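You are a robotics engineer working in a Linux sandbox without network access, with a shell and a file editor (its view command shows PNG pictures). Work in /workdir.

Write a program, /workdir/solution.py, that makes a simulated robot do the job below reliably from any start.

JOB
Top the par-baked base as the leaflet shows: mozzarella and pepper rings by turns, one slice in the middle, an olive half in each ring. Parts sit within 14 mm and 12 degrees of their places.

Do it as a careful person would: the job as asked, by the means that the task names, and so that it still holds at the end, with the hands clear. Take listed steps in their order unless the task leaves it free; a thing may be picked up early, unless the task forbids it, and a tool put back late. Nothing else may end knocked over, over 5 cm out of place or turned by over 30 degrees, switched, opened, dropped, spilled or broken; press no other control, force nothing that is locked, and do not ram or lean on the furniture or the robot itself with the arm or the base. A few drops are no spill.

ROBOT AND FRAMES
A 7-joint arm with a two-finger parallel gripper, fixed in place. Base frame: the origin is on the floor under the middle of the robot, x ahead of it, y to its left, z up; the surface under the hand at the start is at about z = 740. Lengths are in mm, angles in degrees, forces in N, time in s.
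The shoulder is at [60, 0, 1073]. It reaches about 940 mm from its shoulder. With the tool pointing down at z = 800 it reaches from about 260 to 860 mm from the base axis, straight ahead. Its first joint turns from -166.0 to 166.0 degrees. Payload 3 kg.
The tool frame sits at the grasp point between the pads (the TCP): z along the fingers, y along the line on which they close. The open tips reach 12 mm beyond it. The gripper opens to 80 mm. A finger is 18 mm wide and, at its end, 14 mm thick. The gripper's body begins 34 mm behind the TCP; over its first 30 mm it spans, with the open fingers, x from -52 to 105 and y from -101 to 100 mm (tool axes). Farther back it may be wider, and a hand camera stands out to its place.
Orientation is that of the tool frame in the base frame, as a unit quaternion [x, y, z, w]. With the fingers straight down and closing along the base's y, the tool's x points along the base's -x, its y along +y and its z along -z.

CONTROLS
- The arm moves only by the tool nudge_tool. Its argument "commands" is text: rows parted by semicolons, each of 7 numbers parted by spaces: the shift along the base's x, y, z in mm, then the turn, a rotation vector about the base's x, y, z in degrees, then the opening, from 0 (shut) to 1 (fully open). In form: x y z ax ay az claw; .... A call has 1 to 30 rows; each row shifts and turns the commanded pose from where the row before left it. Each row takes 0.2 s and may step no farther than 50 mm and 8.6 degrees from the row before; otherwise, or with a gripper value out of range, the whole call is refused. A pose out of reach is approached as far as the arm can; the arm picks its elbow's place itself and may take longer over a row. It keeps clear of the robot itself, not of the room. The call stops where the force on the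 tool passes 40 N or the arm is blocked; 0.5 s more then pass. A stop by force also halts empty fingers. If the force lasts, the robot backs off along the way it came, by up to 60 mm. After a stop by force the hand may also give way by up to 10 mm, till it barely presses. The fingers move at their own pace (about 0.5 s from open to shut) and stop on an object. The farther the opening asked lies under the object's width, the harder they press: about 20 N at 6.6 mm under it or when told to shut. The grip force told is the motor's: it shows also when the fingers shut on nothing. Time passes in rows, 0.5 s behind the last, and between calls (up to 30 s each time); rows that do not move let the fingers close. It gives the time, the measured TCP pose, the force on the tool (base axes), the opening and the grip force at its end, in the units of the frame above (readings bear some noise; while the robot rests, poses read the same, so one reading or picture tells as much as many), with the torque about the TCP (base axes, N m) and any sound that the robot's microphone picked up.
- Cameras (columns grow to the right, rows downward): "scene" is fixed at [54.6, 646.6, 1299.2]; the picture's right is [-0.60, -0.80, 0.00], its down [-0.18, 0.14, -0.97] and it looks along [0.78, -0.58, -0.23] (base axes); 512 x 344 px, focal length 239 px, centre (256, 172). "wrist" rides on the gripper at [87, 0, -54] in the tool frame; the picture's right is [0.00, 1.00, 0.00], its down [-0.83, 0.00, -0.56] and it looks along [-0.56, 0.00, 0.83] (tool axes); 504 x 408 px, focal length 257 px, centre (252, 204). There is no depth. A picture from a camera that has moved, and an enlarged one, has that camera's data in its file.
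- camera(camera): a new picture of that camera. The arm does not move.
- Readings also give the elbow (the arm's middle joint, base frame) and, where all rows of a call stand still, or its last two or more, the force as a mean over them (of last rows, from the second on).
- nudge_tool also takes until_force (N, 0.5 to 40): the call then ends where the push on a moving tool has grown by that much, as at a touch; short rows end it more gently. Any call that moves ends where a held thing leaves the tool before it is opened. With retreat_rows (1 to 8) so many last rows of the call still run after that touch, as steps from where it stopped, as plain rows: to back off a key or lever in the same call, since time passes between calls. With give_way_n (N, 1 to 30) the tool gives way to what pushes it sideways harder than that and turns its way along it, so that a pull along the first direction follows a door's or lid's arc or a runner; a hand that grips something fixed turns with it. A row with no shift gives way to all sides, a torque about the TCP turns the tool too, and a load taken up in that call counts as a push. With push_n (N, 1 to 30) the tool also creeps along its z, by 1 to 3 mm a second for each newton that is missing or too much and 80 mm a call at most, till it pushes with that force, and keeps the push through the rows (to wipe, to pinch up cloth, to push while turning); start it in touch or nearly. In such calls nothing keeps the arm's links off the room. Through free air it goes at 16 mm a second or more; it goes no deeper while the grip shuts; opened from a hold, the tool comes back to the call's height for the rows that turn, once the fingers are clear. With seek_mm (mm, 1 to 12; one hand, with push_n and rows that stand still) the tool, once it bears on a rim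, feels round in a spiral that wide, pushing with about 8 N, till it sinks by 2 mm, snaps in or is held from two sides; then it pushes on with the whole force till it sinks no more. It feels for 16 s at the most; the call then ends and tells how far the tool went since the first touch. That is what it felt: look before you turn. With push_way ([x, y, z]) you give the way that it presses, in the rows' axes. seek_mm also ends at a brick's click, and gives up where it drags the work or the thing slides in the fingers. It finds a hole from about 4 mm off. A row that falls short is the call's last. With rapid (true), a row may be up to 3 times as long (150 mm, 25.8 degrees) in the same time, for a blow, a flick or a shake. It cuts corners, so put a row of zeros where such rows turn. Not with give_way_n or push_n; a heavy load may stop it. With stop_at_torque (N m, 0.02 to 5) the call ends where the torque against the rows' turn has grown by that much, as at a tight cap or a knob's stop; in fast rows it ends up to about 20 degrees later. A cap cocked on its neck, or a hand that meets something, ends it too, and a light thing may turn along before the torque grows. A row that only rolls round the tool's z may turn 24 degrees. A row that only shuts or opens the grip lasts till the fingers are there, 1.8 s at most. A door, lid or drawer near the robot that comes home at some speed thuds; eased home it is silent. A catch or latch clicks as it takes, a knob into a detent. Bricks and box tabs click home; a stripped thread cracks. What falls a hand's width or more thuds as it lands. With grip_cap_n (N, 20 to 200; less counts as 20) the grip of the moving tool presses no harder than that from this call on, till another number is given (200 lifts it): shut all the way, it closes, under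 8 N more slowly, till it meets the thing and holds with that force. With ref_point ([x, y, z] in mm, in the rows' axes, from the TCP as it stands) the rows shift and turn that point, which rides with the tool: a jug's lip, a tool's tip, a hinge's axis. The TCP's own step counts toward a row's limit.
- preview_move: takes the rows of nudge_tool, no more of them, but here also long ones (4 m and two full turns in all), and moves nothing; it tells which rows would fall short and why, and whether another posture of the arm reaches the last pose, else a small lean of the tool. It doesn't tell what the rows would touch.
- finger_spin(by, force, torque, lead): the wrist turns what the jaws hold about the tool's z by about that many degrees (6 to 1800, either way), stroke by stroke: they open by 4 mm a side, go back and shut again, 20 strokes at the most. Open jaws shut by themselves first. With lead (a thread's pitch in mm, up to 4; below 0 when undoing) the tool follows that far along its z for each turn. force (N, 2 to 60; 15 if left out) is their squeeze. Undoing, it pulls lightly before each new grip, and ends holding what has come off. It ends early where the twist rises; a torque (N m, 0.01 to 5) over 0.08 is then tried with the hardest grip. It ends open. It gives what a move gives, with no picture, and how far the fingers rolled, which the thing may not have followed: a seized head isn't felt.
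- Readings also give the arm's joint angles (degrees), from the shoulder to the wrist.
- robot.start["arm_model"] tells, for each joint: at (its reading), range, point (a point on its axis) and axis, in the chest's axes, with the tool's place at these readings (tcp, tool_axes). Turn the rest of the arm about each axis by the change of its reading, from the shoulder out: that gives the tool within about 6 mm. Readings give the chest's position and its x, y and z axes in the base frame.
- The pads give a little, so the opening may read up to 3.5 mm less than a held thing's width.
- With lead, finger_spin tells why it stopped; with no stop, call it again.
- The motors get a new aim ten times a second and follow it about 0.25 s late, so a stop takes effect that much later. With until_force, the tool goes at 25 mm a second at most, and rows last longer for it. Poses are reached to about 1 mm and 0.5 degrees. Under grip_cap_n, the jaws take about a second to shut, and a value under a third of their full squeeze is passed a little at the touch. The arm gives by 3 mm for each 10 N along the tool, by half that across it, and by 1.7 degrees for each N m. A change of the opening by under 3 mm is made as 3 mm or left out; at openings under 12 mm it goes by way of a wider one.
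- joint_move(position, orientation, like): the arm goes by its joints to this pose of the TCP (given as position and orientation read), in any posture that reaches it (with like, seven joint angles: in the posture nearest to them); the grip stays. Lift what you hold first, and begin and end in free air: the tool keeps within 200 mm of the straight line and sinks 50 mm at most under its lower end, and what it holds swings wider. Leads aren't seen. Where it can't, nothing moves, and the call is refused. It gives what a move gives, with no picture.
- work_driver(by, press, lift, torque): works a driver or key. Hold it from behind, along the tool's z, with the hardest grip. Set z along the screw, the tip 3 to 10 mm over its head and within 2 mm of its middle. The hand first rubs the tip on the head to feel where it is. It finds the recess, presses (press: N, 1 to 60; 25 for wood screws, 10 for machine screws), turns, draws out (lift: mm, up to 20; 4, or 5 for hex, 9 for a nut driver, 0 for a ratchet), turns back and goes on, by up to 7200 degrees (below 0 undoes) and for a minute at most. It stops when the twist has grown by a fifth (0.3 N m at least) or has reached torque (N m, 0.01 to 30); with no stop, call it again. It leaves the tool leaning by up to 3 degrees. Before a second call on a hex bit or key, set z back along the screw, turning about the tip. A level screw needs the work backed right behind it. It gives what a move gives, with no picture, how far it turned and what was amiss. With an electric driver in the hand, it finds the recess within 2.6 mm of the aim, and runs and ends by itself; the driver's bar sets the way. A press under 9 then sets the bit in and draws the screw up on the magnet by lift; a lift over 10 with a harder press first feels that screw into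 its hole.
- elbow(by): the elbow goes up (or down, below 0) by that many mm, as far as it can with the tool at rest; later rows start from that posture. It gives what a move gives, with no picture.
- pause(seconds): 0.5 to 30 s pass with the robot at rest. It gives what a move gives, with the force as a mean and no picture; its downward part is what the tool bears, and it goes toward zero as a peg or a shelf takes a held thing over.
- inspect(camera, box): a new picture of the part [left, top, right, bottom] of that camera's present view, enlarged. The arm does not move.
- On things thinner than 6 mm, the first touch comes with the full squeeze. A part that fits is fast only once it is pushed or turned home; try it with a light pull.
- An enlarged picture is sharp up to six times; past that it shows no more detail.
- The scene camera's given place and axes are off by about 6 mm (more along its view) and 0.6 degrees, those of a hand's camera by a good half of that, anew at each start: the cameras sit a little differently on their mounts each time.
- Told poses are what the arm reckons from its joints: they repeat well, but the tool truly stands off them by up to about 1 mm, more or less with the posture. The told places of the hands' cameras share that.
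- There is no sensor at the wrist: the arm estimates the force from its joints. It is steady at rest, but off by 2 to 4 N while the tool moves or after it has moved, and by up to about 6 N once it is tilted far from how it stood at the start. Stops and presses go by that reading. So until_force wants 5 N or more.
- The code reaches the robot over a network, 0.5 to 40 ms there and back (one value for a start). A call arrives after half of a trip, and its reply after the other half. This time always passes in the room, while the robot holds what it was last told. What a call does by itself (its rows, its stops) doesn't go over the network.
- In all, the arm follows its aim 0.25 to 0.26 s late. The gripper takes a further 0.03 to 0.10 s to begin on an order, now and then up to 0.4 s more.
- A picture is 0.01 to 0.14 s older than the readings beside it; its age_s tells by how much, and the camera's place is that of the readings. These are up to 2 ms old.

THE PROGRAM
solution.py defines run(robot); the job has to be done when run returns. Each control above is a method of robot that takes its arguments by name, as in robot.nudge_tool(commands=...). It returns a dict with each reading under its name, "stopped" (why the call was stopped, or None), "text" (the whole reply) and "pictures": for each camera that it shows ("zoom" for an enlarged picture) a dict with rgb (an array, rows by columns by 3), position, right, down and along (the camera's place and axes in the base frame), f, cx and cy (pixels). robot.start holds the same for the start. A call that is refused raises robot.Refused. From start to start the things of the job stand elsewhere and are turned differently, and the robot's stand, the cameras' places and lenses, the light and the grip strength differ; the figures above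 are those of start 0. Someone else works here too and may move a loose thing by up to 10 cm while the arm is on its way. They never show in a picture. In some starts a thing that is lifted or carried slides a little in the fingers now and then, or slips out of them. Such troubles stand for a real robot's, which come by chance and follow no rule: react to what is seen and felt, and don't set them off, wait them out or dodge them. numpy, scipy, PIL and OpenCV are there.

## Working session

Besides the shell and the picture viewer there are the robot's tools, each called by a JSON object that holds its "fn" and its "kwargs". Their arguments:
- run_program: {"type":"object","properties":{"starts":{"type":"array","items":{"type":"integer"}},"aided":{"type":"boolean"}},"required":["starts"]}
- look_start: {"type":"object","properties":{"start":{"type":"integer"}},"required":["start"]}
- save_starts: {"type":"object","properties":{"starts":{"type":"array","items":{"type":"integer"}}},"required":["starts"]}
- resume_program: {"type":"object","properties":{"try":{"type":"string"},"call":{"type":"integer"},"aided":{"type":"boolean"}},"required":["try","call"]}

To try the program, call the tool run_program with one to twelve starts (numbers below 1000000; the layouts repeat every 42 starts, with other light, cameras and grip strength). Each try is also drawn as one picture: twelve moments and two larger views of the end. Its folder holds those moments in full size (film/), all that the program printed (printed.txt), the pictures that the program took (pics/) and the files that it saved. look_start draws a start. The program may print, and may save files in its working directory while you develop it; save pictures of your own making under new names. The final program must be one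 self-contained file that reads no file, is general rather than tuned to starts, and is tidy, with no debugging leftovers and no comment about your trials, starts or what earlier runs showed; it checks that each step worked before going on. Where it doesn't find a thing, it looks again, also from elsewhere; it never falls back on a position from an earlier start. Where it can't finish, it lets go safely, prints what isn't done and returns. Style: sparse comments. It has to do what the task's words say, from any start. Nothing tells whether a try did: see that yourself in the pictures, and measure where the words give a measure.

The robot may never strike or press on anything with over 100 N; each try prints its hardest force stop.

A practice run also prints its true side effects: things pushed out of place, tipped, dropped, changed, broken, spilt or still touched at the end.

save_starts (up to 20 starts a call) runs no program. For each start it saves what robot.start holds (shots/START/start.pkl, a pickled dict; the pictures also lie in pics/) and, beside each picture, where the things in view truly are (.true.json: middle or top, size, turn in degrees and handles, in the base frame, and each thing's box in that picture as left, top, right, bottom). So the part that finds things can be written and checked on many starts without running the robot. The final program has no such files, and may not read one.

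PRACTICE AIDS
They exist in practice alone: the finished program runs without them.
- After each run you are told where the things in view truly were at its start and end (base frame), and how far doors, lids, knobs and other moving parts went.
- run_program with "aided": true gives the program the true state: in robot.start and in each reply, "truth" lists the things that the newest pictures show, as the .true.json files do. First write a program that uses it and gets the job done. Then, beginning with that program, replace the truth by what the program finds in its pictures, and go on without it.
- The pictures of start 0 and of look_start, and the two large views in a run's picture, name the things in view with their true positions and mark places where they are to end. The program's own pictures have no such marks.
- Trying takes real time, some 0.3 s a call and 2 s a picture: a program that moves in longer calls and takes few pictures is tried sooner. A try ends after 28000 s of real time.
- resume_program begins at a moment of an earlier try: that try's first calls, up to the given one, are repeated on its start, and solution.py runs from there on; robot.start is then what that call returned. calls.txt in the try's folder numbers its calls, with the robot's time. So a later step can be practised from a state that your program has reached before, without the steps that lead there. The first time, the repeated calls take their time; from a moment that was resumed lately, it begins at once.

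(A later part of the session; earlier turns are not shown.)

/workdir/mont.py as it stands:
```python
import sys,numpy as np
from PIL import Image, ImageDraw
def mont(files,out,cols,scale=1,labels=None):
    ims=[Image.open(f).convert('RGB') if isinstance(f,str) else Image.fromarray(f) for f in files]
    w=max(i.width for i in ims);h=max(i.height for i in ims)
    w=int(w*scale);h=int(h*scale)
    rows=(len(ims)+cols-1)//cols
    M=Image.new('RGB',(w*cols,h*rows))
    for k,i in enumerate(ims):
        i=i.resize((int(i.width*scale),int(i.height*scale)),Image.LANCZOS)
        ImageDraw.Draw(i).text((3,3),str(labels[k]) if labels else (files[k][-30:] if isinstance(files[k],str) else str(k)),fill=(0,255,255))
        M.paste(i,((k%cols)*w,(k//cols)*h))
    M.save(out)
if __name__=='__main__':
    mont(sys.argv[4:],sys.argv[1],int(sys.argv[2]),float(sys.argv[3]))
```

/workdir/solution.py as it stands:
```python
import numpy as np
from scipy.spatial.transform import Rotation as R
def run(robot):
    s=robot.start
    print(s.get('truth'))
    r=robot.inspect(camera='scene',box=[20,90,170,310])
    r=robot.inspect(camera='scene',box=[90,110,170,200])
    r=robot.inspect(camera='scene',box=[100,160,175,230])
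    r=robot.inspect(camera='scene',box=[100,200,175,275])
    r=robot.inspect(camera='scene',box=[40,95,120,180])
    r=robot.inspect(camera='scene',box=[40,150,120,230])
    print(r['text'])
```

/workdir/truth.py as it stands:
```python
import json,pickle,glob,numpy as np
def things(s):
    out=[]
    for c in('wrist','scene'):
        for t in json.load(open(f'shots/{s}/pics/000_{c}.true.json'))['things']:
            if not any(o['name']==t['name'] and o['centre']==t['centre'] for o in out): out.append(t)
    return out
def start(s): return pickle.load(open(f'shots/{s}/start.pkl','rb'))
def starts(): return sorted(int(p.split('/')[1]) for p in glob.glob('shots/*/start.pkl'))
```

{"fn": "run_program", "kwargs": {"starts": [5], "aided": true}}

```text
start 5: the program ran to its end; ended at 0 s after 6 calls; force stops 0; side effects: none; picture: runs/005_start5/film.png
truly, at the start (base frame, mm): mozzarella slice middle [178.0, 706.0, 749.0], turned 2.0 degrees; mozzarella slice middle [148.0, 792.0, 749.0], turned 100.0 degrees; mozzarella slice middle [236.0, 769.0, 749.0], turned 56.0 degrees; mozzarella slice middle [207.0, 854.0, 749.0], turned -142.0 degrees; mozzarella slice middle [294.0, 831.0, 749.0], turned -115.0 degrees; green pepper ring middle [633.0, 531.0, 748.0], turned -112.0 degrees; green pepper ring middle [699.0, 454.0, 748.0], turned 136.0 degrees; green pepper ring middle [586.0, 455.0, 748.0], turned 70.0 degrees; green pepper ring middle [642.0, 398.0, 748.0], turned 61.0 degrees; black olive half middle [544.0, 408.0, 749.0], turned -138.0 degrees; black olive half middle [593.0, 358.0, 749.0], turned -147.0 degrees; black olive half middle [516.0, 355.0, 749.0], turned 59.0 degrees; black olive half middle [563.0,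 328.0, 749.0], turned -150.0 degrees; par-baked base middle [412.0, 595.0, 759.0], turned -45.0 degrees; round serving board middle [412.0, 595.0, 746.0], turned -45.0 degrees
truly, at the end (base frame, mm): mozzarella slice middle [178.0, 706.0, 749.0], turned 2.0 degrees; mozzarella slice middle [148.0, 792.0, 749.0], turned 100.0 degrees; mozzarella slice middle [236.0, 769.0, 749.0], turned 56.0 degrees; mozzarella slice middle [207.0, 854.0, 749.0], turned -142.0 degrees; mozzarella slice middle [294.0, 831.0, 749.0], turned -115.0 degrees; green pepper ring middle [633.0, 531.0, 748.0], turned -112.0 degrees; green pepper ring middle [699.0, 454.0, 748.0], turned 136.0 degrees; green pepper ring middle [586.0, 455.0, 748.0], turned 70.0 degrees; green pepper ring middle [642.0, 398.0, 748.0], turned 61.0 degrees; black olive half middle [544.0, 408.0, 749.0], turned -138.0 degrees; black olive half middle [593.0, 358.0, 749.0], turned -147.0 degrees; black olive half middle [516.0, 355.0, 749.0], turned 59.0 degrees; black olive half middle [563.0, 328.0, 749.0], turned -150.0 degrees; par-baked base middle [412.0, 595.0, 759.0], turned -45.0 degrees; round serving board middle [412.0, 595.0, 746.0], turned -45.0 degrees
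[{'name': 'mozzarella slice', 'centre': [178.0, 706.0, 749.0], 'size': [46.0, 46.0, 10.0], 'yaw': 2.0, 'tilt': 0, 'foot_top_z': [744.0, 754.0]}, {'name': 'mozzarella slice', 'centre': [148.0, 792.0, 749.0], 'size': [46.0, 46.0, 10.0], 'yaw': 100.0, 'tilt': 0, 'foot_top_z': [744.0, 754.0]}, {'name': 'mozzarella slice', 'centre': [236.0, 769.0, 749.0], 'size': [46.0, 46.0, 10.0], 'yaw': 56.0, 'tilt': 0, 'foot_top_z': [744.0, 754.0]}, {'name': 'mozzarella slice', 'centre': [207.0, 854.0, 749.0], 'size': [46.0, 46.0, 10.0], 'yaw': -142.0, 'tilt': 0, 'foot_top_z': [744.0, 754.0]}, {'name': 'mozzarella slice', 'centre': [294.0, 831.0, 749.0], 'size': [46.0, 46.0, 10.0], 'yaw': -115.0, 'tilt': 0, 'foot_top_z': [744.0, 754.0]}, {'name': 'green pepper ring', 'centre': [633.0, 531.0, 748.0], 'size': [52.0, 52.0, 9.0], 'yaw': -112.0, 'tilt': 0, 'foot_top_z': [744.0, 753.0]}, {'name': 'green pepper ring', 'centre': [699.0, 454.0, 748.0], 'size': [52.0, 52.0, 9.0], 'yaw': 136.0, 'tilt': 0, 'foot_top_z': [744.0, 753.0]}, {'name': 'green pepper ring', 'centre': [586.0, 455.0, 748.0], 'size': [52.0, 52.0, 9.0], 'yaw': 70.0, 'tilt': 0, 'foot_top_z': [744.0, 753.0]}, {'name': 'green pepper ring', 'centre': [642.0, 398.0, 748.0], 'size': [52.0, 52.0, 9.0], 'yaw': 61.0, 'tilt': 0, 'foot_top_z': [744.0, 753.0]}, {'name': 'black olive half', 'centre': [544.0, 408.0, 749.0], 'size': [23.0, 18.0, 10.0], 'yaw': -138.0, 'tilt': 0, 'foot_top_z': [744.0, 754.0]}, {'name': 'black olive half', 'centre': [593.0, 358.0, 749.0], 'size': [23.0, 18.0, 10.0], 'yaw': -147.0, 'tilt': 0, 'foot_top_z': [744.0, 754.0]}, {'name': 'black olive half', 'centre': [516.0, 355.0, 749.0], 'size': [23.0, 18.0, 10.0], 'yaw': 59.0, 'tilt': 0, 'foot_top_z': [744.0, 754.0]}, {'name': 'black olive half', 'centre': [563.0, 328.0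, 749.0], 'size': [23.0, 18.0, 10.0], 'yaw': -150.0, 'tilt': 0, 'foot_top_z': [744.0, 754.0]}, {'name': 'par-baked base', 'centre': [412.0, 595.0, 759.0], 'size': [260.0, 260.0, 15.0], 'yaw': -45.0, 'tilt': 0, 'foot_top_z': [752.0, 767.0]}, {'name': 'round serving board', 'centre': [412.0, 595.0, 746.0], 'size': [284.0, 284.0, 12.0], 'yaw': -45.0, 'tilt': 0, 'foot_top_z': [740.0, 752.0]}]
4.30 times; it has an f, cx and cy of its own
```

```bash
cd /workdir; ls runs/005_start5 runs/005_start5/pics; python3 -c "
from truth import *
for s in starts():
  T=things(s)
  for t in T:
    if 'leaflet' in t['name']: print(s,t,[u for u in T if 'base' in u['name'] or 'tray' in u['name']])
"; python3 mont.py /tmp/z.png 3 1 runs/005_start5/pics/*zoom*.png
```

```text
runs/005_start5:
calls.txt
film
film.png
pics
printed.txt
solution.py

runs/005_start5/pics:
000_scene.json
000_scene.png
000_wrist.json
000_wrist.png
001_zoom.json
001_zoom.png
002_zoom.json
002_zoom.png
003_zoom.json
003_zoom.png
004_zoom.json
004_zoom.png
005_zoom.json
005_zoom.png
006_zoom.json
006_zoom.png
17 {'name': 'garden pizza leaflet', 'centre': [932.0, -20.0, 873.0], 'size': [420.0, 193.0, 265.0], 'yaw': -90.0, 'tilt': 0, 'foot_top_z': [740.0, 1005.0], 'box': [82, 258, 350, 408]} [{'name': 'par-baked base', 'centre': [662.0, -20.0, 759.0], 'size': [260.0, 260.0, 15.0], 'yaw': -90.0, 'tilt': 0, 'foot_top_z': [752.0, 767.0], 'box': [125, 96, 299, 250]}, {'name': 'black tray', 'centre': [681.0, 264.0, 745.0], 'size': [190.0, 270.0, 11.0], 'yaw': -89.0, 'tilt': 0, 'foot_top_z': [740.0, 751.0], 'box': [323, 102, 493, 255]}]
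31 {'name': 'garden pizza leaflet', 'centre': [930.0, 71.0, 873.0], 'size': [420.0, 193.0, 265.0], 'yaw': -89.0, 'tilt': 0, 'foot_top_z': [740.0, 1005.0], 'box': [123, 248, 390, 408]} [{'name': 'par-baked base', 'centre': [662.0, 30.0, 759.0], 'size': [260.0, 260.0, 15.0], 'yaw': -90.0, 'tilt': 0, 'foot_top_z': [752.0, 767.0], 'box': [145, 89, 312, 241]}, {'name': 'black tray', 'centre': [668.0, 305.0, 745.0], 'size': [190.0, 270.0, 11.0], 'yaw': -87.0, 'tilt': 0, 'foot_top_z': [740.0, 751.0], 'box': [330, 85, 496, 242]}]
44 {'name': 'garden pizza leaflet', 'centre': [978.0, 1.0, 873.0], 'size': [420.0, 193.0, 265.0], 'yaw': -90.0, 'tilt': 0, 'foot_top_z': [740.0, 1005.0], 'box': [100, 296, 368, 408]} [{'name': 'par-baked base', 'centre': [712.0, -20.0, 759.0], 'size': [260.0, 260.0, 15.0], 'yaw': -90.0, 'tilt': 0, 'foot_top_z': [752.0, 767.0], 'box': [123, 146, 308, 293]}, {'name': 'black tray', 'centre': [718.0, 250.0, 745.0], 'size': [190.0, 270.0, 11.0], 'yaw': -83.0, 'tilt': 0, 'foot_top_z': [740.0, 751.0], 'box': [330, 135, 504, 293]}, {'name': 'white tray', 'centre': [717.0, -290.0, 745.0], 'size': [190.0, 270.0, 11.0], 'yaw': -90.0, 'tilt': 0, 'foot_top_z': [740.0, 751.0], 'box': [0, 141, 124, 290]}]
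```

View /tmp/z.png

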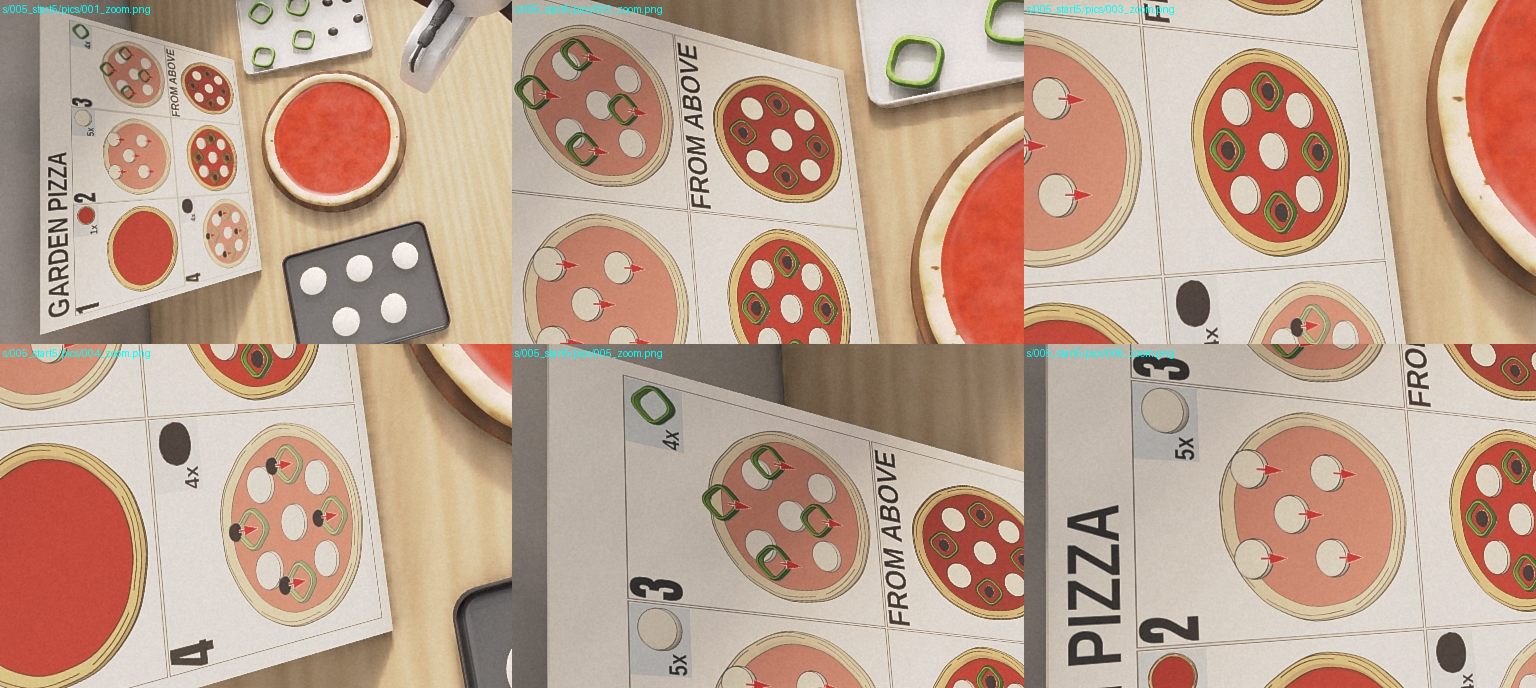

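View /workdir/runs/005_start5/film.png

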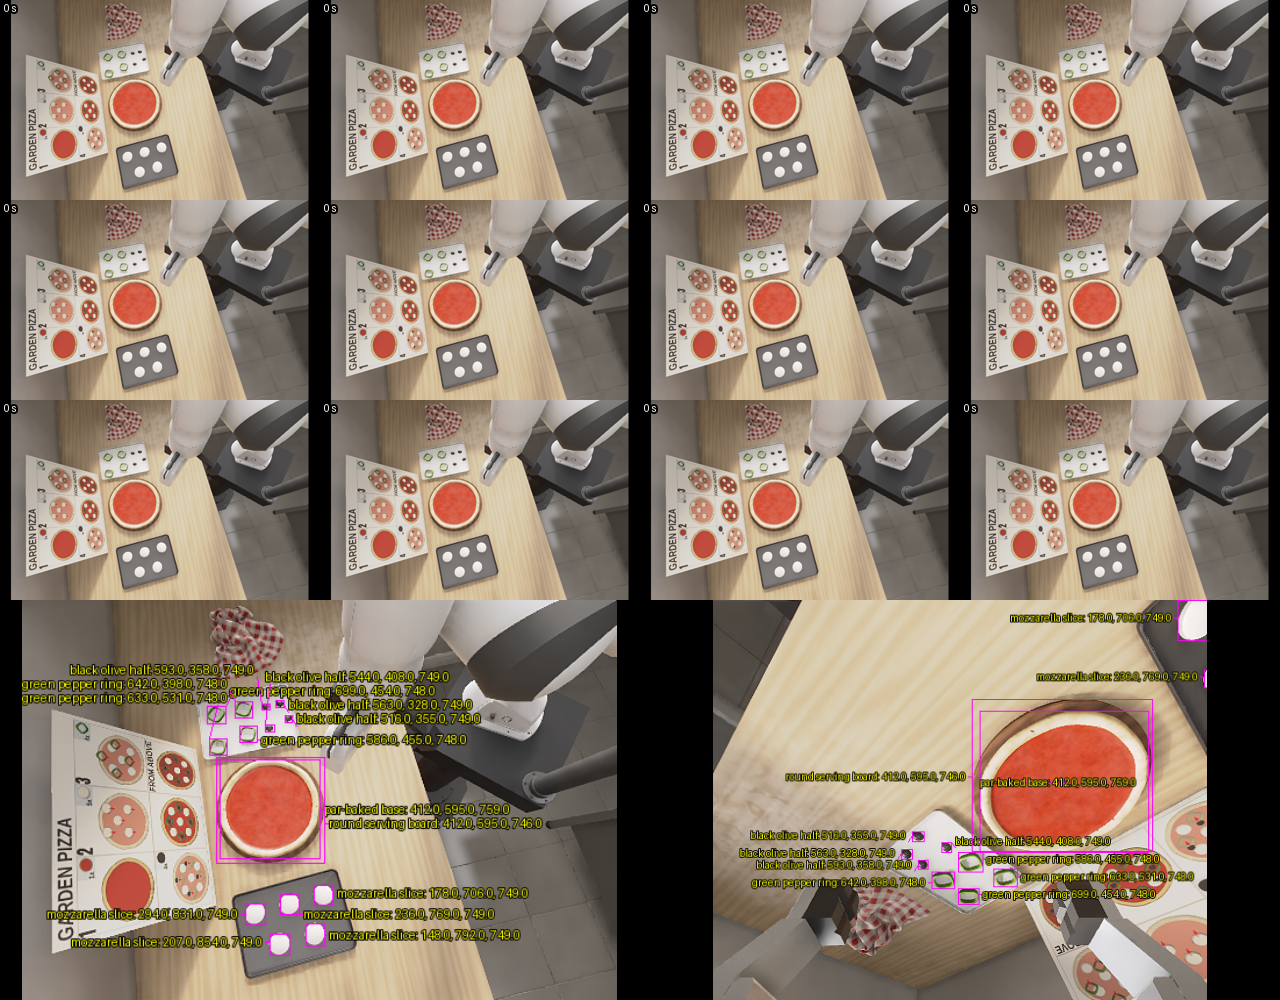

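```bash
cd /workdir; cat > lib0.py <<'E'
import numpy as np, pickle
from scipy.spatial.transform import Rotation as R
def down(yaw=0,pitch=0):
    return R.from_euler('z',yaw,degrees=True)*R.from_euler('y',-pitch,degrees=True)*R.from_quat([0,1,0,0])
class Arm:
    def __init__(s,robot):
        s.r=robot; s.last=robot.start; s.claw=1.0
        s.p=np.array(s.last['position'],float); s.q=R.from_quat(s.last['orientation'])
    def go(s,p,q=None,claw=None,step=45,hold=0,**kw):
        if claw is not None: s.claw=claw
        q=s.q if q is None else q
        d=np.array(p,float)-s.p; w=(q*s.q.inv()).as_rotvec(degrees=True)
        n=int(max(1,np.ceil(np.linalg.norm(d)/step),np.ceil(np.linalg.norm(w)/8)))
        rows=[' '.join('%.3f'%v for v in [*(d/n),*(w/n),s.claw])]*n+['0 0 0 0 0 0 %.3f'%s.claw]*hold
        while rows:
            s.last=s.r.nudge_tool(commands=';'.join(rows[:30]),**kw); rows=rows[30:]
        s.p=np.array(s.last['position'],float); s.q=R.from_quat(s.last['orientation'])
        print('go',np.round(p,1),'->',s.p,'t',s.last['time'],'F',s.last['contact_force'],'open',s.last['opening'],s.last['grip_force'],s.last['stopped'],list(s.last['pictures']))
        return s.last
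def proj(pic,P):
    d=np.asarray(P,float)-pic['position']; z=d@pic['along']
    return np.stack([pic['cx']+pic['f']*(d@pic['right'])/z,pic['cy']+pic['f']*(d@pic['down'])/z],-1)
def zoom(robot,pic,P,half):
    u,v=proj(pic,P)
    return robot.inspect(camera='wrist',box=[int(u-half*1.235),int(v-half),int(u+half*1.235),int(v+half)])
E
cat lib0.py - > solution.py <<'E'
def run(robot):
    a=Arm(robot)
    r=a.go([740,-20,1000],down(0,20))
    print(r['text'])
    pic=robot.camera(camera='wrist')['pictures']['wrist']
    for y in (-160,-20,120):
        for x,z in((920,800),(1000,910)):
            try: zoom(robot,pic,[x,y,z],55)
            except Exception as e: print(e)
    r=a.go([760,-130,900],down(0,20))
    pic=robot.camera(camera='wrist')['pictures']['wrist']
    zoom(robot,pic,[920,-150,800],80)
    r=a.go([712,-20,950],down(0,-34))
    pic=robot.camera(camera='wrist')['pictures']['wrist']
    r=a.go([712,-290,900],down(0,-34))
    pic=robot.camera(camera='wrist')['pictures']['wrist']
    zoom(robot,pic,[722,-250,750],40)
    zoom(robot,pic,[659,-255,750],40)
    r=a.go([712,250,900],down(0,-34))
    pic=robot.camera(camera='wrist')['pictures']['wrist']
    zoom(robot,pic,[733,220,750],40)
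E
```

```text
(no output)
```

{"fn": "run_program", "kwargs": {"starts": [0]}}

```text
start 0: the program ran to its end; ended at 13 s after 20 calls; force stops 0; side effects: none; picture: runs/006_start0/film.png
truly, at the start (base frame, mm): mozzarella slice middle [648.0, 220.0, 749.0], turned -45.0 degrees; mozzarella slice middle [690.0, 300.0, 749.0], turned 53.0 degrees; mozzarella slice middle [733.0, 220.0, 749.0], turned 9.0 degrees; mozzarella slice middle [791.0, 296.0, 749.0], turned -62.0 degrees; mozzarella slice middle [818.0, 220.0, 749.0], turned -162.0 degrees; green pepper ring middle [802.0, -250.0, 748.0], turned 45.0 degrees; green pepper ring middle [802.0, -330.0, 748.0], turned 92.0 degrees; green pepper ring middle [722.0, -250.0, 748.0], turned 26.0 degrees; green pepper ring middle [722.0, -330.0, 748.0], turned 17.0 degrees; black olive half middle [659.0, -255.0, 749.0], turned 178.0 degrees; black olive half middle [659.0, -325.0, 749.0], turned 168.0 degrees; black olive half middle [609.0, -267.0, 749.0], turned -16.0 degrees; black olive half middle [621.0, -371.0, 749.0], turned 149.0 degrees; par-baked base middle [712.0, -20.0, 759.0], turned -90.0 degrees; round serving board middle [712.0, -20.0, 746.0], turned -90.0 degrees; white tray middle [717.0, -290.0, 745.0], turned -90.0 degrees
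truly, at the end (base frame, mm): mozzarella slice middle [648.0, 220.0, 749.0], turned -45.0 degrees; mozzarella slice middle [690.0, 300.0, 749.0], turned 53.0 degrees; mozzarella slice middle [733.0, 220.0, 749.0], turned 9.0 degrees; mozzarella slice middle [791.0, 296.0, 749.0], turned -62.0 degrees; mozzarella slice middle [818.0, 220.0, 749.0], turned -162.0 degrees; green pepper ring middle [802.0, -250.0, 748.0], turned 45.0 degrees; green pepper ring middle [802.0, -330.0, 748.0], turned 92.0 degrees; green pepper ring middle [722.0, -250.0, 748.0], turned 26.0 degrees; green pepper ring middle [722.0, -330.0, 748.0], turned 17.0 degrees; black tray middle [733.0, 260.0, 745.0], turned -90.0 degrees; par-baked base middle [712.0, -20.0, 759.0], turned -90.0 degrees; round serving board middle [712.0, -20.0, 746.0], turned -90.0 degrees; garden pizza leaflet middle [982.0, -20.0, 873.0], turned -90.0 degrees
go [ 740  -20 1000] -> [740.5 -19.8 999.7] t 2.1 F [-1.9, -0.1, 0.2] open 80.0 0.2 None []
time: 2.1
position: [740.5, -19.8, 999.7]
orientation: [0.0, 0.985, 0.001, 0.171]
contact_force: [-1.9, -0.1, 0.2]
wrist_torque: [-0.15, -0.06, -0.02]
opening: 80.0
grip_force: 0.2
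joint angles: [-3.2, 18.7, 1.5, 110.9, 0.4, 30.8, -2.2]
elbow: [239.0, -8.2, 1346.1]
joints allow a turn about the tool's z of: [150.0, -240.0]
chest position: [0.1, -0.0, 1073.1]
chest axes: [[1.0, 0.0, 0.0], [0.0, 1.0, 0.0], [0.0, 0.0, 1.0]]
go [ 760 -130  900] -> [ 760.5 -129.6  900.3] t 4.4 F [-1.8, -1.5, -0.6] open 80.0 0.0 None []
go [712 -20 950] -> [712.1 -21.2 949.9] t 7.1 F [-0.6, -0.1, -0.2] open 80.0 0.2 None []
go [ 712 -290  900] -> [ 710.5 -192.4  918.4] t 9.4 F [0.9, -0.1, -0.9] open 80.0 0.0 None []
go [712 250 900] -> [709.6 203.6 901.6] t 13.3 F [0.7, 1.8, -2.1] open 80.0 0.0 None []
```

```bash
cd /workdir; cat runs/006_start0/calls.txt | cut -c1-250; python3 mont.py /tmp/z.png 4 1 $(ls runs/006_start0/pics/*.png | tail -n +3)
```

```text
1 2.1 s nudge_tool
2 2.1 s camera
3 2.1 s inspect
4 2.2 s inspect
5 2.2 s inspect
6 2.2 s inspect
7 2.3 s inspect
8 2.3 s inspect
9 4.4 s nudge_tool
10 4.4 s camera
11 4.4 s inspect
12 7.1 s nudge_tool
13 7.1 s camera
14 9.4 s nudge_tool
15 9.5 s camera
16 9.5 s inspect
17 9.5 s inspect
18 13.3 s nudge_tool
19 13.3 s camera
20 13.3 s inspect
```

View /tmp/z.png

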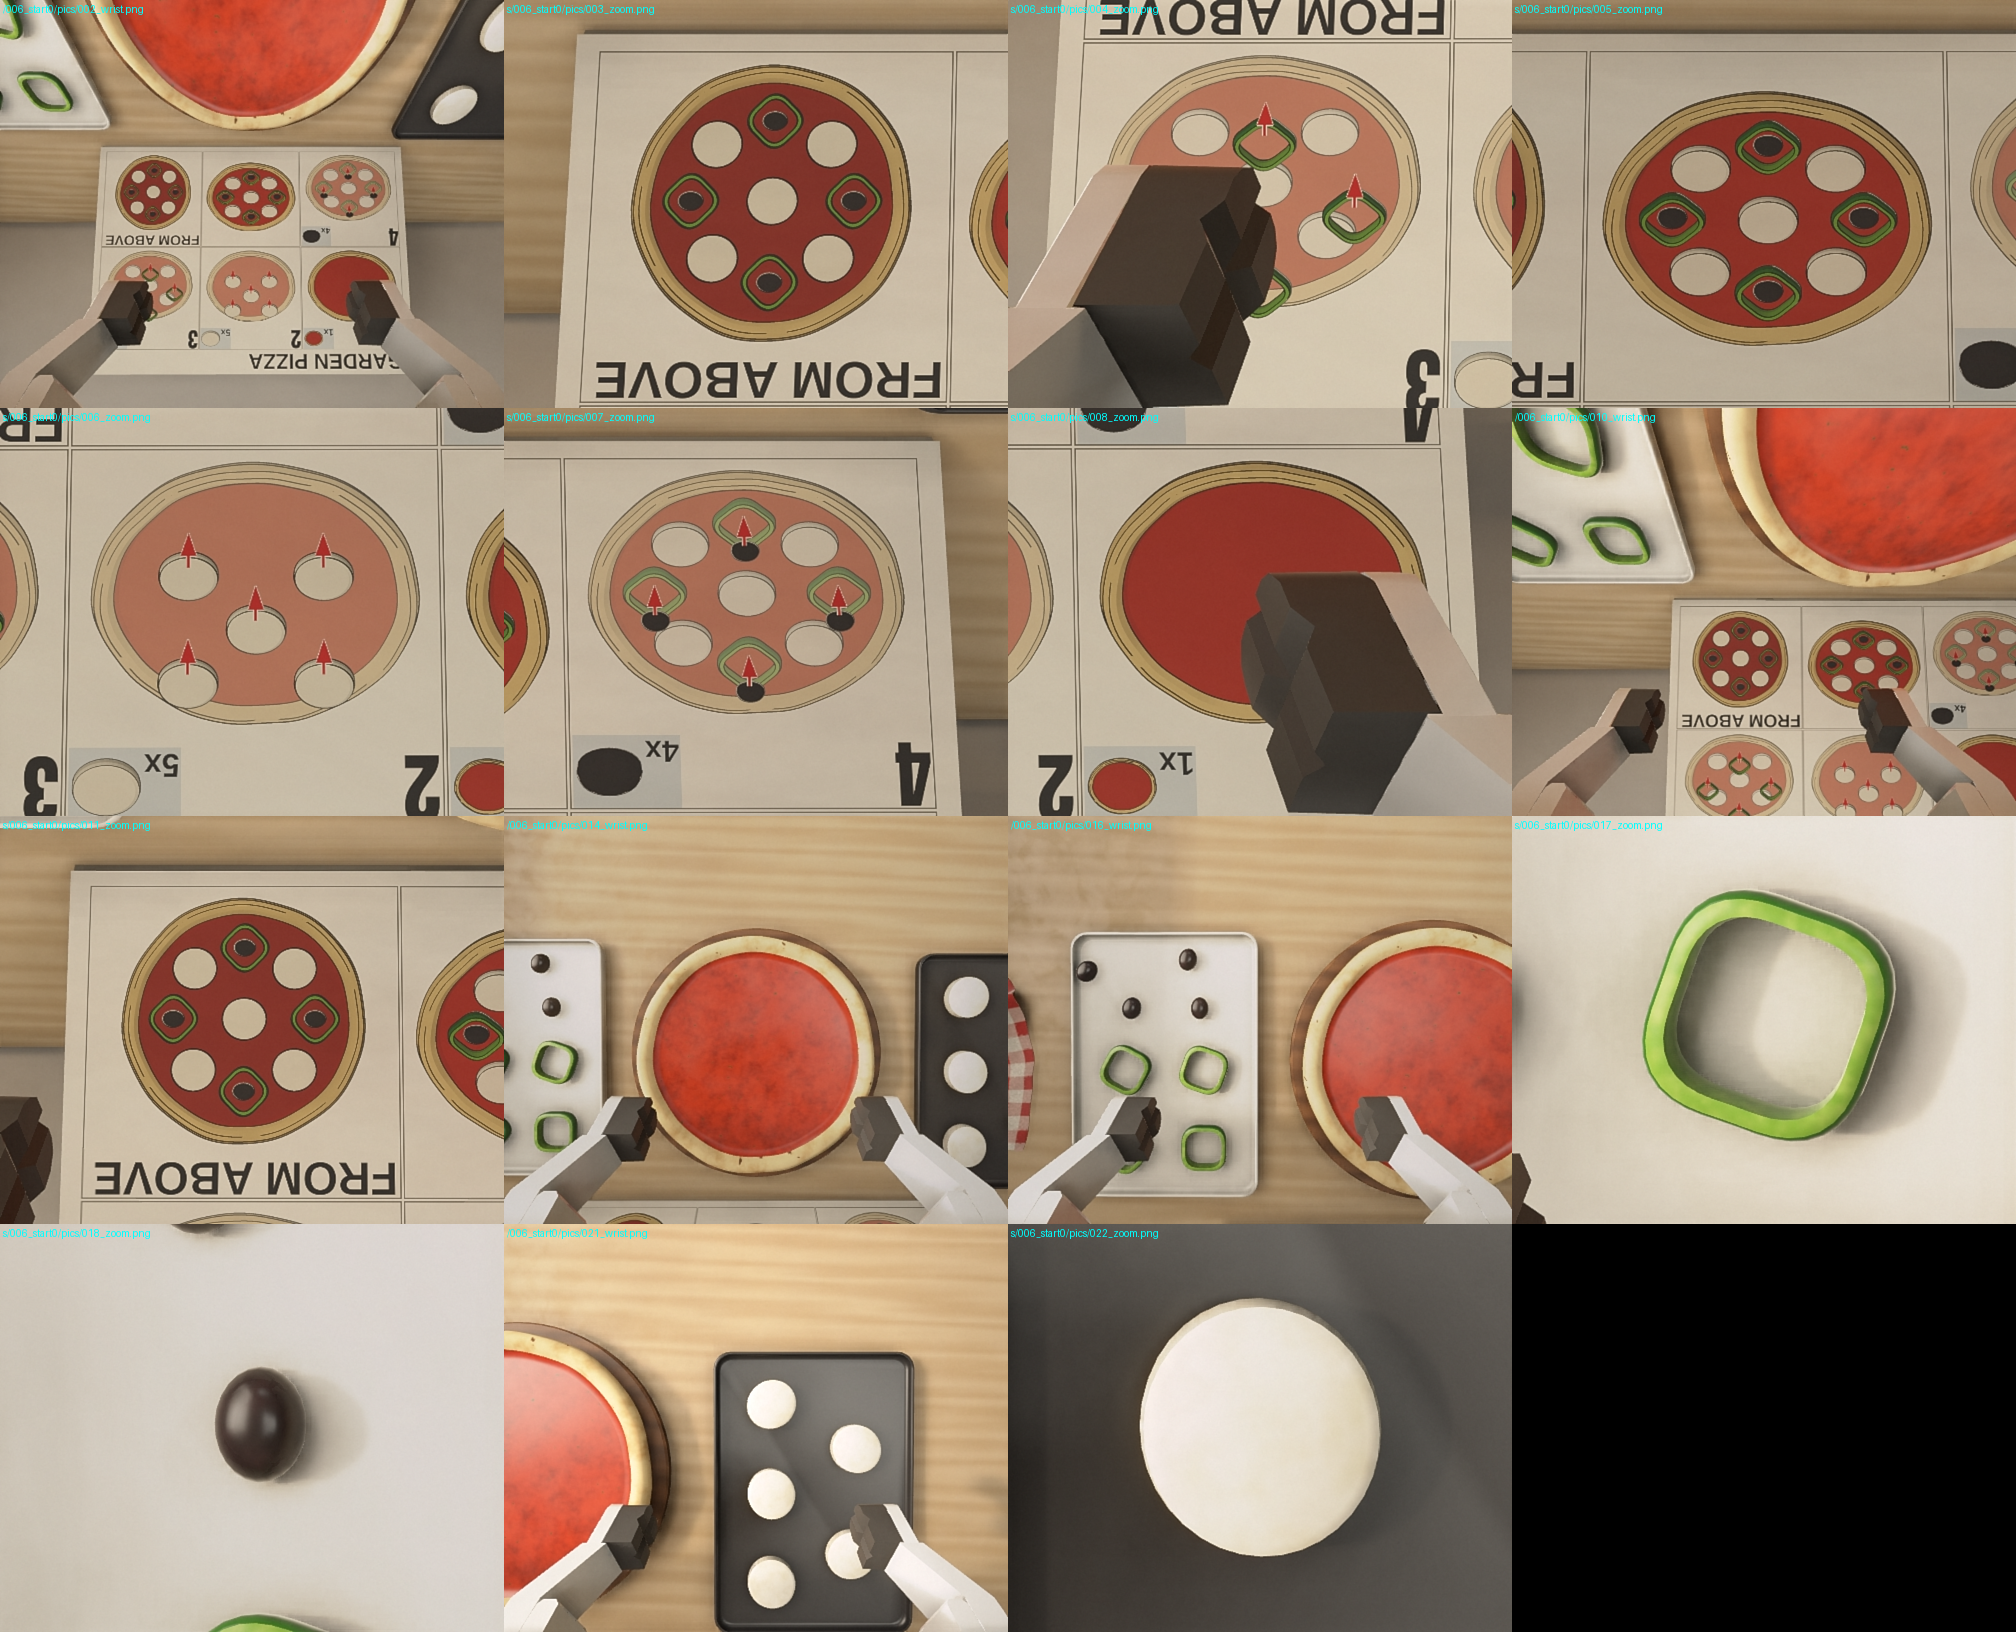

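```bash
cd /workdir; cat > meas.py <<'E'
import cv2,json,numpy as np
from PIL import Image
im=np.array(Image.open('runs/006_start0/pics/011_zoom.png').convert('RGB')) if 0 else None
import glob
f=sorted(glob.glob('runs/006_start0/pics/*zoom.png'))[6]; print(f)
im=np.array(Image.open(f).convert('RGB')); c=json.load(open(f[:-3]+'json'))
pic={k:np.array(v) for k,v in c.items()}
best=None
for tilt in np.arange(30,42,1.0):
    t=np.radians(tilt); up=np.array([np.sin(t),0,np.cos(t)]); rt=np.array([0,-1,0.]); o=np.array([886,-150,740.])
    s=5; g=np.arange(-80*s,80*s)/s
    P=o+g[None,:,None]*rt+(80-g)[:,None,None]*up
    d=P-pic['position']; z=d@pic['along']
    u=pic['cx']+pic['f']*(d@pic['right'])/z-.5; v=pic['cy']+pic['f']*(d@pic['down'])/z-.5
    o_=cv2.remap(im,u.astype('f4'),v.astype('f4'),cv2.INTER_CUBIC)
    hsv=cv2.cvtColor(o_,cv2.COLOR_RGB2HSV)
    m=((hsv[...,1]<80)&(hsv[...,2]>120)).astype('u1')
    n,l,st,ce=cv2.connectedComponentsWithStats(m)
    B=[(ce[i].round(1).tolist(),st[i,2],st[i,3],round(2*np.sqrt(st[i,4]/np.pi),1)) for i in range(1,n) if 4000<st[i,4]<12000 and abs(st[i,2]-st[i,3])<15]
    print(tilt,B)
    if tilt==35: Image.fromarray(o_).save('/tmp/r.png')
E
python3 meas.py
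cat lib0.py - > solution.py <<'E'
def run(robot):
    a=Arm(robot)
    sc=robot.start['pictures']['scene']
    def shot():
        u,v=proj(sc,a.p+[0,0,20])
        d=np.linalg.norm(a.p-sc['position']); h=sc['f']*110/d
        robot.inspect(camera='scene',box=[int(u-h*1.49),int(v-h),int(u+h*1.49),int(v+h)])
    c=sc['position']; print(c)
    P=np.array([430,c[1]*0.4,830]); d=c-P; yaw=np.degrees(np.arctan2(d[1],d[0])); print(yaw)
    yaw=(yaw+90)%180-90
    for cl in (1,0.6,0.25,0):
        a.go(P,down(yaw),cl,hold=3); shot(); robot.camera(camera='wrist')
    a.go(P,down(yaw+90 if yaw<0 else yaw-90),0,hold=3); shot()
    for cl in (0,0.25,0.6,1):
        a.go([450,0,765],down(0),cl,hold=3)
        a.go([450,0,745],step=1,until_force=5)
        for k in range(2):
            r=robot.pause(seconds=0.5); print(r['position'],r['contact_force'])
        a.go([450,0,765])
E
```

```text
runs/006_start0/pics/011_zoom.png
30.0 [([312.0, 352.0], np.int32(92), np.int32(86), np.float64(88.8)), ([527.9, 352.2], np.int32(92), np.int32(86), np.float64(88.8)), ([420.0, 460.2], np.int32(92), np.int32(87), np.float64(89.1)), ([311.8, 568.1], np.int32(92), np.int32(87), np.float64(89.1)), ([527.9, 568.2], np.int32(92), np.int32(87), np.float64(89.1))]
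31.0 [([312.1, 350.7], np.int32(93), np.int32(87), np.float64(89.5)), ([529.3, 351.0], np.int32(93), np.int32(88), np.float64(89.5)), ([420.5, 459.6], np.int32(92), np.int32(86), np.float64(89.3)), ([311.8, 568.1], np.int32(92), np.int32(87), np.float64(89.3)), ([528.7, 568.2], np.int32(92), np.int32(87), np.float64(89.3))]
32.0 [([312.2, 349.2], np.int32(93), np.int32(88), np.float64(90.1)), ([530.5, 349.4], np.int32(92), np.int32(87), np.float64(90.0)), ([421.0, 458.9], np.int32(93), np.int32(87), np.float64(89.9)), ([311.9, 567.9], np.int32(92), np.int32(87), np.float64(89.7)), ([529.3, 568.0], np.int32(93), np.int32(87), np.float64(89.7))]
33.0 [([312.3, 347.7], np.int32(94), np.int32(89), np.float64(90.8)), ([531.8, 347.8], np.int32(93), np.int32(88), np.float64(90.8)), ([421.5, 458.1], np.int32(93), np.int32(87), np.float64(90.2)), ([311.9, 567.7], np.int32(92), np.int32(88), np.float64(89.9)), ([530.0, 567.7], np.int32(93), np.int32(88), np.float64(90.0))]
34.0 [([312.4, 345.9], np.int32(95), np.int32(90), np.float64(91.5)), ([533.1, 346.0], np.int32(94), np.int32(90), np.float64(91.5)), ([422.0, 457.2], np.int32(93), np.int32(89), np.float64(90.8)), ([312.0, 567.3], np.int32(92), np.int32(87), np.float64(90.1)), ([530.7, 567.4], np.int32(94), np.int32(87), np.float64(90.2))]
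35.0 [([312.5, 343.9], np.int32(95), np.int32(90), np.float64(92.2)), ([534.4, 344.0], np.int32(94), np.int32(90), np.float64(92.1)), ([422.6, 456.2], np.int32(94), np.int32(89), np.float64(91.3)), ([312.1, 567.0], np.int32(94), np.int32(88), np.float64(90.5)), ([531.3, 567.1], np.int32(93), np.int32(88), np.float64(90.5))]
36.0 [([312.6, 341.8], np.int32(96), np.int32(92), np.float64(92.8)), ([535.8, 342.0], np.int32(95), np.int32(92), np.float64(92.9)), ([423.1, 455.1], np.int32(95), np.int32(89), np.float64(91.8)), ([312.1, 566.6], np.int32(94), np.int32(88), np.float64(90.9)), ([532.0, 566.7], np.int32(94), np.int32(88), np.float64(90.9))]
37.0 [([312.7, 339.6], np.int32(96), np.int32(93), np.float64(93.6)), ([537.1, 339.8], np.int32(95), np.int32(92), np.float64(93.6)), ([423.7, 453.8], np.int32(94), np.int32(91), np.float64(92.4)), ([312.1, 566.0], np.int32(94), np.int32(89), np.float64(91.2)), ([532.7, 566.2], np.int32(94), np.int32(89), np.float64(91.3))]
38.0 [([312.7, 337.2], np.int32(96), np.int32(94), np.float64(94.4)), ([538.5, 337.3], np.int32(96), np.int32(93), np.float64(94.5)), ([424.2, 452.5], np.int32(95), np.int32(92), np.float64(93.0)), ([312.2, 565.4], np.int32(94), np.int32(89), np.float64(91.5)), ([533.4, 565.5], np.int32(95), np.int32(89), np.float64(91.6))]
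39.0 [([312.9, 334.6], np.int32(97), np.int32(95), np.float64(95.2)), ([539.9, 334.8], np.int32(97), np.int32(94), np.float64(95.2)), ([424.7, 451.0], np.int32(96), np.int32(92), np.float64(93.5)), ([312.2, 564.7], np.int32(94), np.int32(90), np.float64(92.0)), ([534.0, 564.9], np.int32(95), np.int32(90), np.float64(92.0))]
40.0 [([313.0, 331.8], np.int32(98), np.int32(96), np.float64(96.0)), ([541.2, 332.0], np.int32(97), np.int32(96), np.float64(96.0)), ([425.3, 449.5], np.int32(96), np.int32(93), np.float64(94.2)), ([312.3, 563.9], np.int32(95), np.int32(90), np.float64(92.3)), ([534.7, 564.1], np.int32(94), np.int32(90), np.float64(92.3))]
41.0 [([313.1, 328.8], np.int32(98), np.int32(97), np.float64(96.8)), ([542.6, 329.0], np.int32(98), np.int32(96), np.float64(96.8)), ([425.8, 447.8], np.int32(96), np.int32(94), np.float64(94.8)), ([312.3, 563.2], np.int32(95), np.int32(91), np.float64(92.8)), ([535.3, 563.3], np.int32(95), np.int32(91), np.float64(92.8))]
```

{"fn": "run_program", "kwargs": {"starts": [3]}}

```text
start 3: the program ran to its end; ended at 42 s after 34 calls; force stops 1, the hardest at 40 N; side effects: none; picture: runs/007_start3/film.png
truly, at the start (base frame, mm): mozzarella slice middle [590.0, 207.0, 749.0], turned -32.0 degrees; mozzarella slice middle [613.0, 295.0, 749.0], turned 66.0 degrees; mozzarella slice middle [673.0, 226.0, 749.0], turned 22.0 degrees; mozzarella slice middle [697.0, 314.0, 749.0], turned -176.0 degrees; mozzarella slice middle [756.0, 245.0, 749.0], turned -149.0 degrees; green pepper ring middle [765.0, -266.0, 748.0], turned 41.0 degrees; green pepper ring middle [760.0, -346.0, 748.0], turned 88.0 degrees; green pepper ring middle [685.0, -261.0, 748.0], turned 22.0 degrees; green pepper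 ring middle [680.0, -341.0, 748.0], turned 13.0 degrees; black olive half middle [622.0, -262.0, 749.0], turned 174.0 degrees; black olive half middle [618.0, -332.0, 749.0], turned 164.0 degrees; black olive half middle [569.0, -251.0, 749.0], turned -7.0 degrees; black olive half middle [565.0, -315.0, 749.0], turned -164.0 degrees; par-baked base middle [662.0, -20.0, 759.0], turned -90.0 degrees; round serving board middle [662.0, -20.0, 746.0], turned -90.0 degrees; white tray middle [678.0, -301.0, 745.0], turned -94.0 degrees
truly, at the end (base frame, mm): mozzarella slice middle [590.0, 207.0, 749.0], turned -32.0 degrees; mozzarella slice middle [673.0, 226.0, 749.0], turned 22.0 degrees; mozzarella slice middle [756.0, 245.0, 749.0], turned -149.0 degrees; green pepper ring middle [765.0, -266.0, 748.0], turned 41.0 degrees; green pepper ring middle [760.0, -346.0, 748.0], turned 88.0 degrees; green pepper ring middle [685.0, -261.0, 748.0], turned 22.0 degrees; green pepper ring middle [680.0, -341.0, 748.0], turned 13.0 degrees; black olive half middle [622.0, -262.0, 749.0], turned 174.0 degrees; black olive half middle [569.0, -251.0, 749.0], turned -7.0 degrees; black olive half middle [565.0, -315.0, 749.0], turned -164.0 degrees; par-baked base middle [662.0, -20.0, 759.0], turned -90.0 degrees; round serving board middle [662.0, -20.0, 746.0], turned -90.0 degrees; black tray middle [664.0, 265.0, 745.0], turned -77.0 degrees; white tray middle [678.0, -301.0, 745.0], turned -94.0 degrees
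.1 None []
go [ 430.  -259.4  830. ] -> [ 430.4 -259.5  830.3] t 3.7 F [-0.1, 0.2, -0.9] open 48.1 0.0 None []
go [ 430.  -259.4  830. ] -> [ 430.4 -259.5  830.3] t 5.0 F [-0.3, 0.0, -0.9] open 20.0 0.1 None []
go [ 430.  -259.4  830. ] -> [ 430.  -259.4  829.8] t 6.4 F [0.9, 0.7, -0.5] open 0.0 21.1 None []
go [ 430.  -259.4  830. ] -> [ 429.6 -259.1  829.8] t 9.9 F [-1.0, -0.5, -1.5] open 0.0 21.0 None []
go [450   0 765] -> [4.492e+02 3.000e-01 7.646e+02] t 12.3 F [0.2, 0.9, -0.7] open 0.0 21.4 None []
go [450   0 745] -> [449.5   0.  752.2] t 15.9 F [-1.4, 1.0, 0.1] open 0.0 21.3 stopped in row 16: the force on the tool changed by as much as was asked; the commanded pose now lies on the row's line, as far along as the tool got []
[449.6, 0.0, 752.2] [-1.2, 1.0, -0.4]
[449.6, 0.0, 752.2] [-1.0, 0.8, -0.3]
go [450   0 765] -> [4.506e+02 4.000e-01 7.654e+02] t 18.7 F [-0.3, -1.1, -1.3] open 0.0 21.5 None []
go [450   0 765] -> [4.497e+02 1.000e-01 7.645e+02] t 20.0 F [-0.9, -0.7, -0.6] open 20.0 0.0 None []
go [450   0 745] -> [ 4.496e+02 -7.000e-01  7.524e+02] t 23.6 F [-1.0, -0.4, -0.1] open 20.0 0.0 stopped in row 16: the force on the tool changed by as much as was asked; the commanded pose now lies on the row's line, as far along as the tool got []
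[449.7, -0.7, 752.4] [-0.8, -0.3, -1.0]
[449.7, -0.7, 752.4] [-0.9, -0.5, -1.2]
go [450   0 765] -> [4.503e+02 6.000e-01 7.643e+02] t 26.4 F [-0.9, -0.7, -0.3] open 20.0 0.0 None []
go [450   0 765] -> [ 4.497e+02 -6.000e-01  7.653e+02] t 27.7 F [0.2, -0.2, -0.8] open 48.1 0.1 None []
go [450   0 745] -> [ 4.503e+02 -3.000e-01  7.522e+02] t 31.4 F [-2.8, -0.6, 5.2] open 48.1 0.1 stopped in row 16: the force on the tool changed by as much as was asked; the commanded pose now lies on the row's line, as far along as the tool got []
[450.3, -0.3, 752.3] [-0.5, -0.7, -0.2]
[450.3, -0.3, 752.3] [-0.5, -0.5, -0.2]
go [450   0 765] -> [449.6   0.8 765.3] t 34.2 F [0.0, -0.3, -2.2] open 48.1 0.1 None []
go [450   0 765] -> [ 4.502e+02 -1.000e-01  7.645e+02] t 35.5 F [0.0, -0.2, -1.3] open 80.0 0.0 None []
go [450   0 745] -> [ 4.498e+02 -6.000e-01  7.526e+02] t 38.8 F [-0.4, -1.3, -1.5] open 80.0 0.0 stopped in row 14: the force on the tool passed its limit at 40 N (the readings are from after the stop); the commanded pose is now the measured one []
[449.9, -0.6, 752.5] [-0.3, -1.0, -1.5]
[449.8, -0.6, 752.5] [-0.2, -1.0, -1.3]
go [450   0 765] -> [450.5   0.8 764.7] t 41.5 F [0.4, -0.4, -2.5] open 80.0 0.1 None []
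```

View /tmp/r.png

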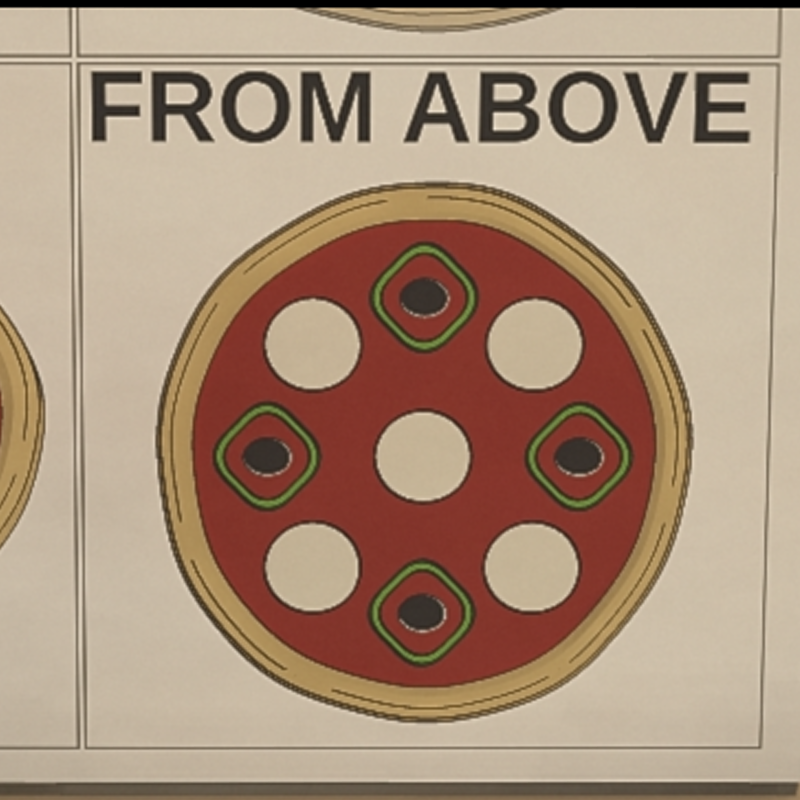

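```bash
cd /workdir; python3 mont.py /tmp/z.png 3 1 $(ls runs/007_start3/pics/*.png | tail -n +3)
```

```text
(no output)
```

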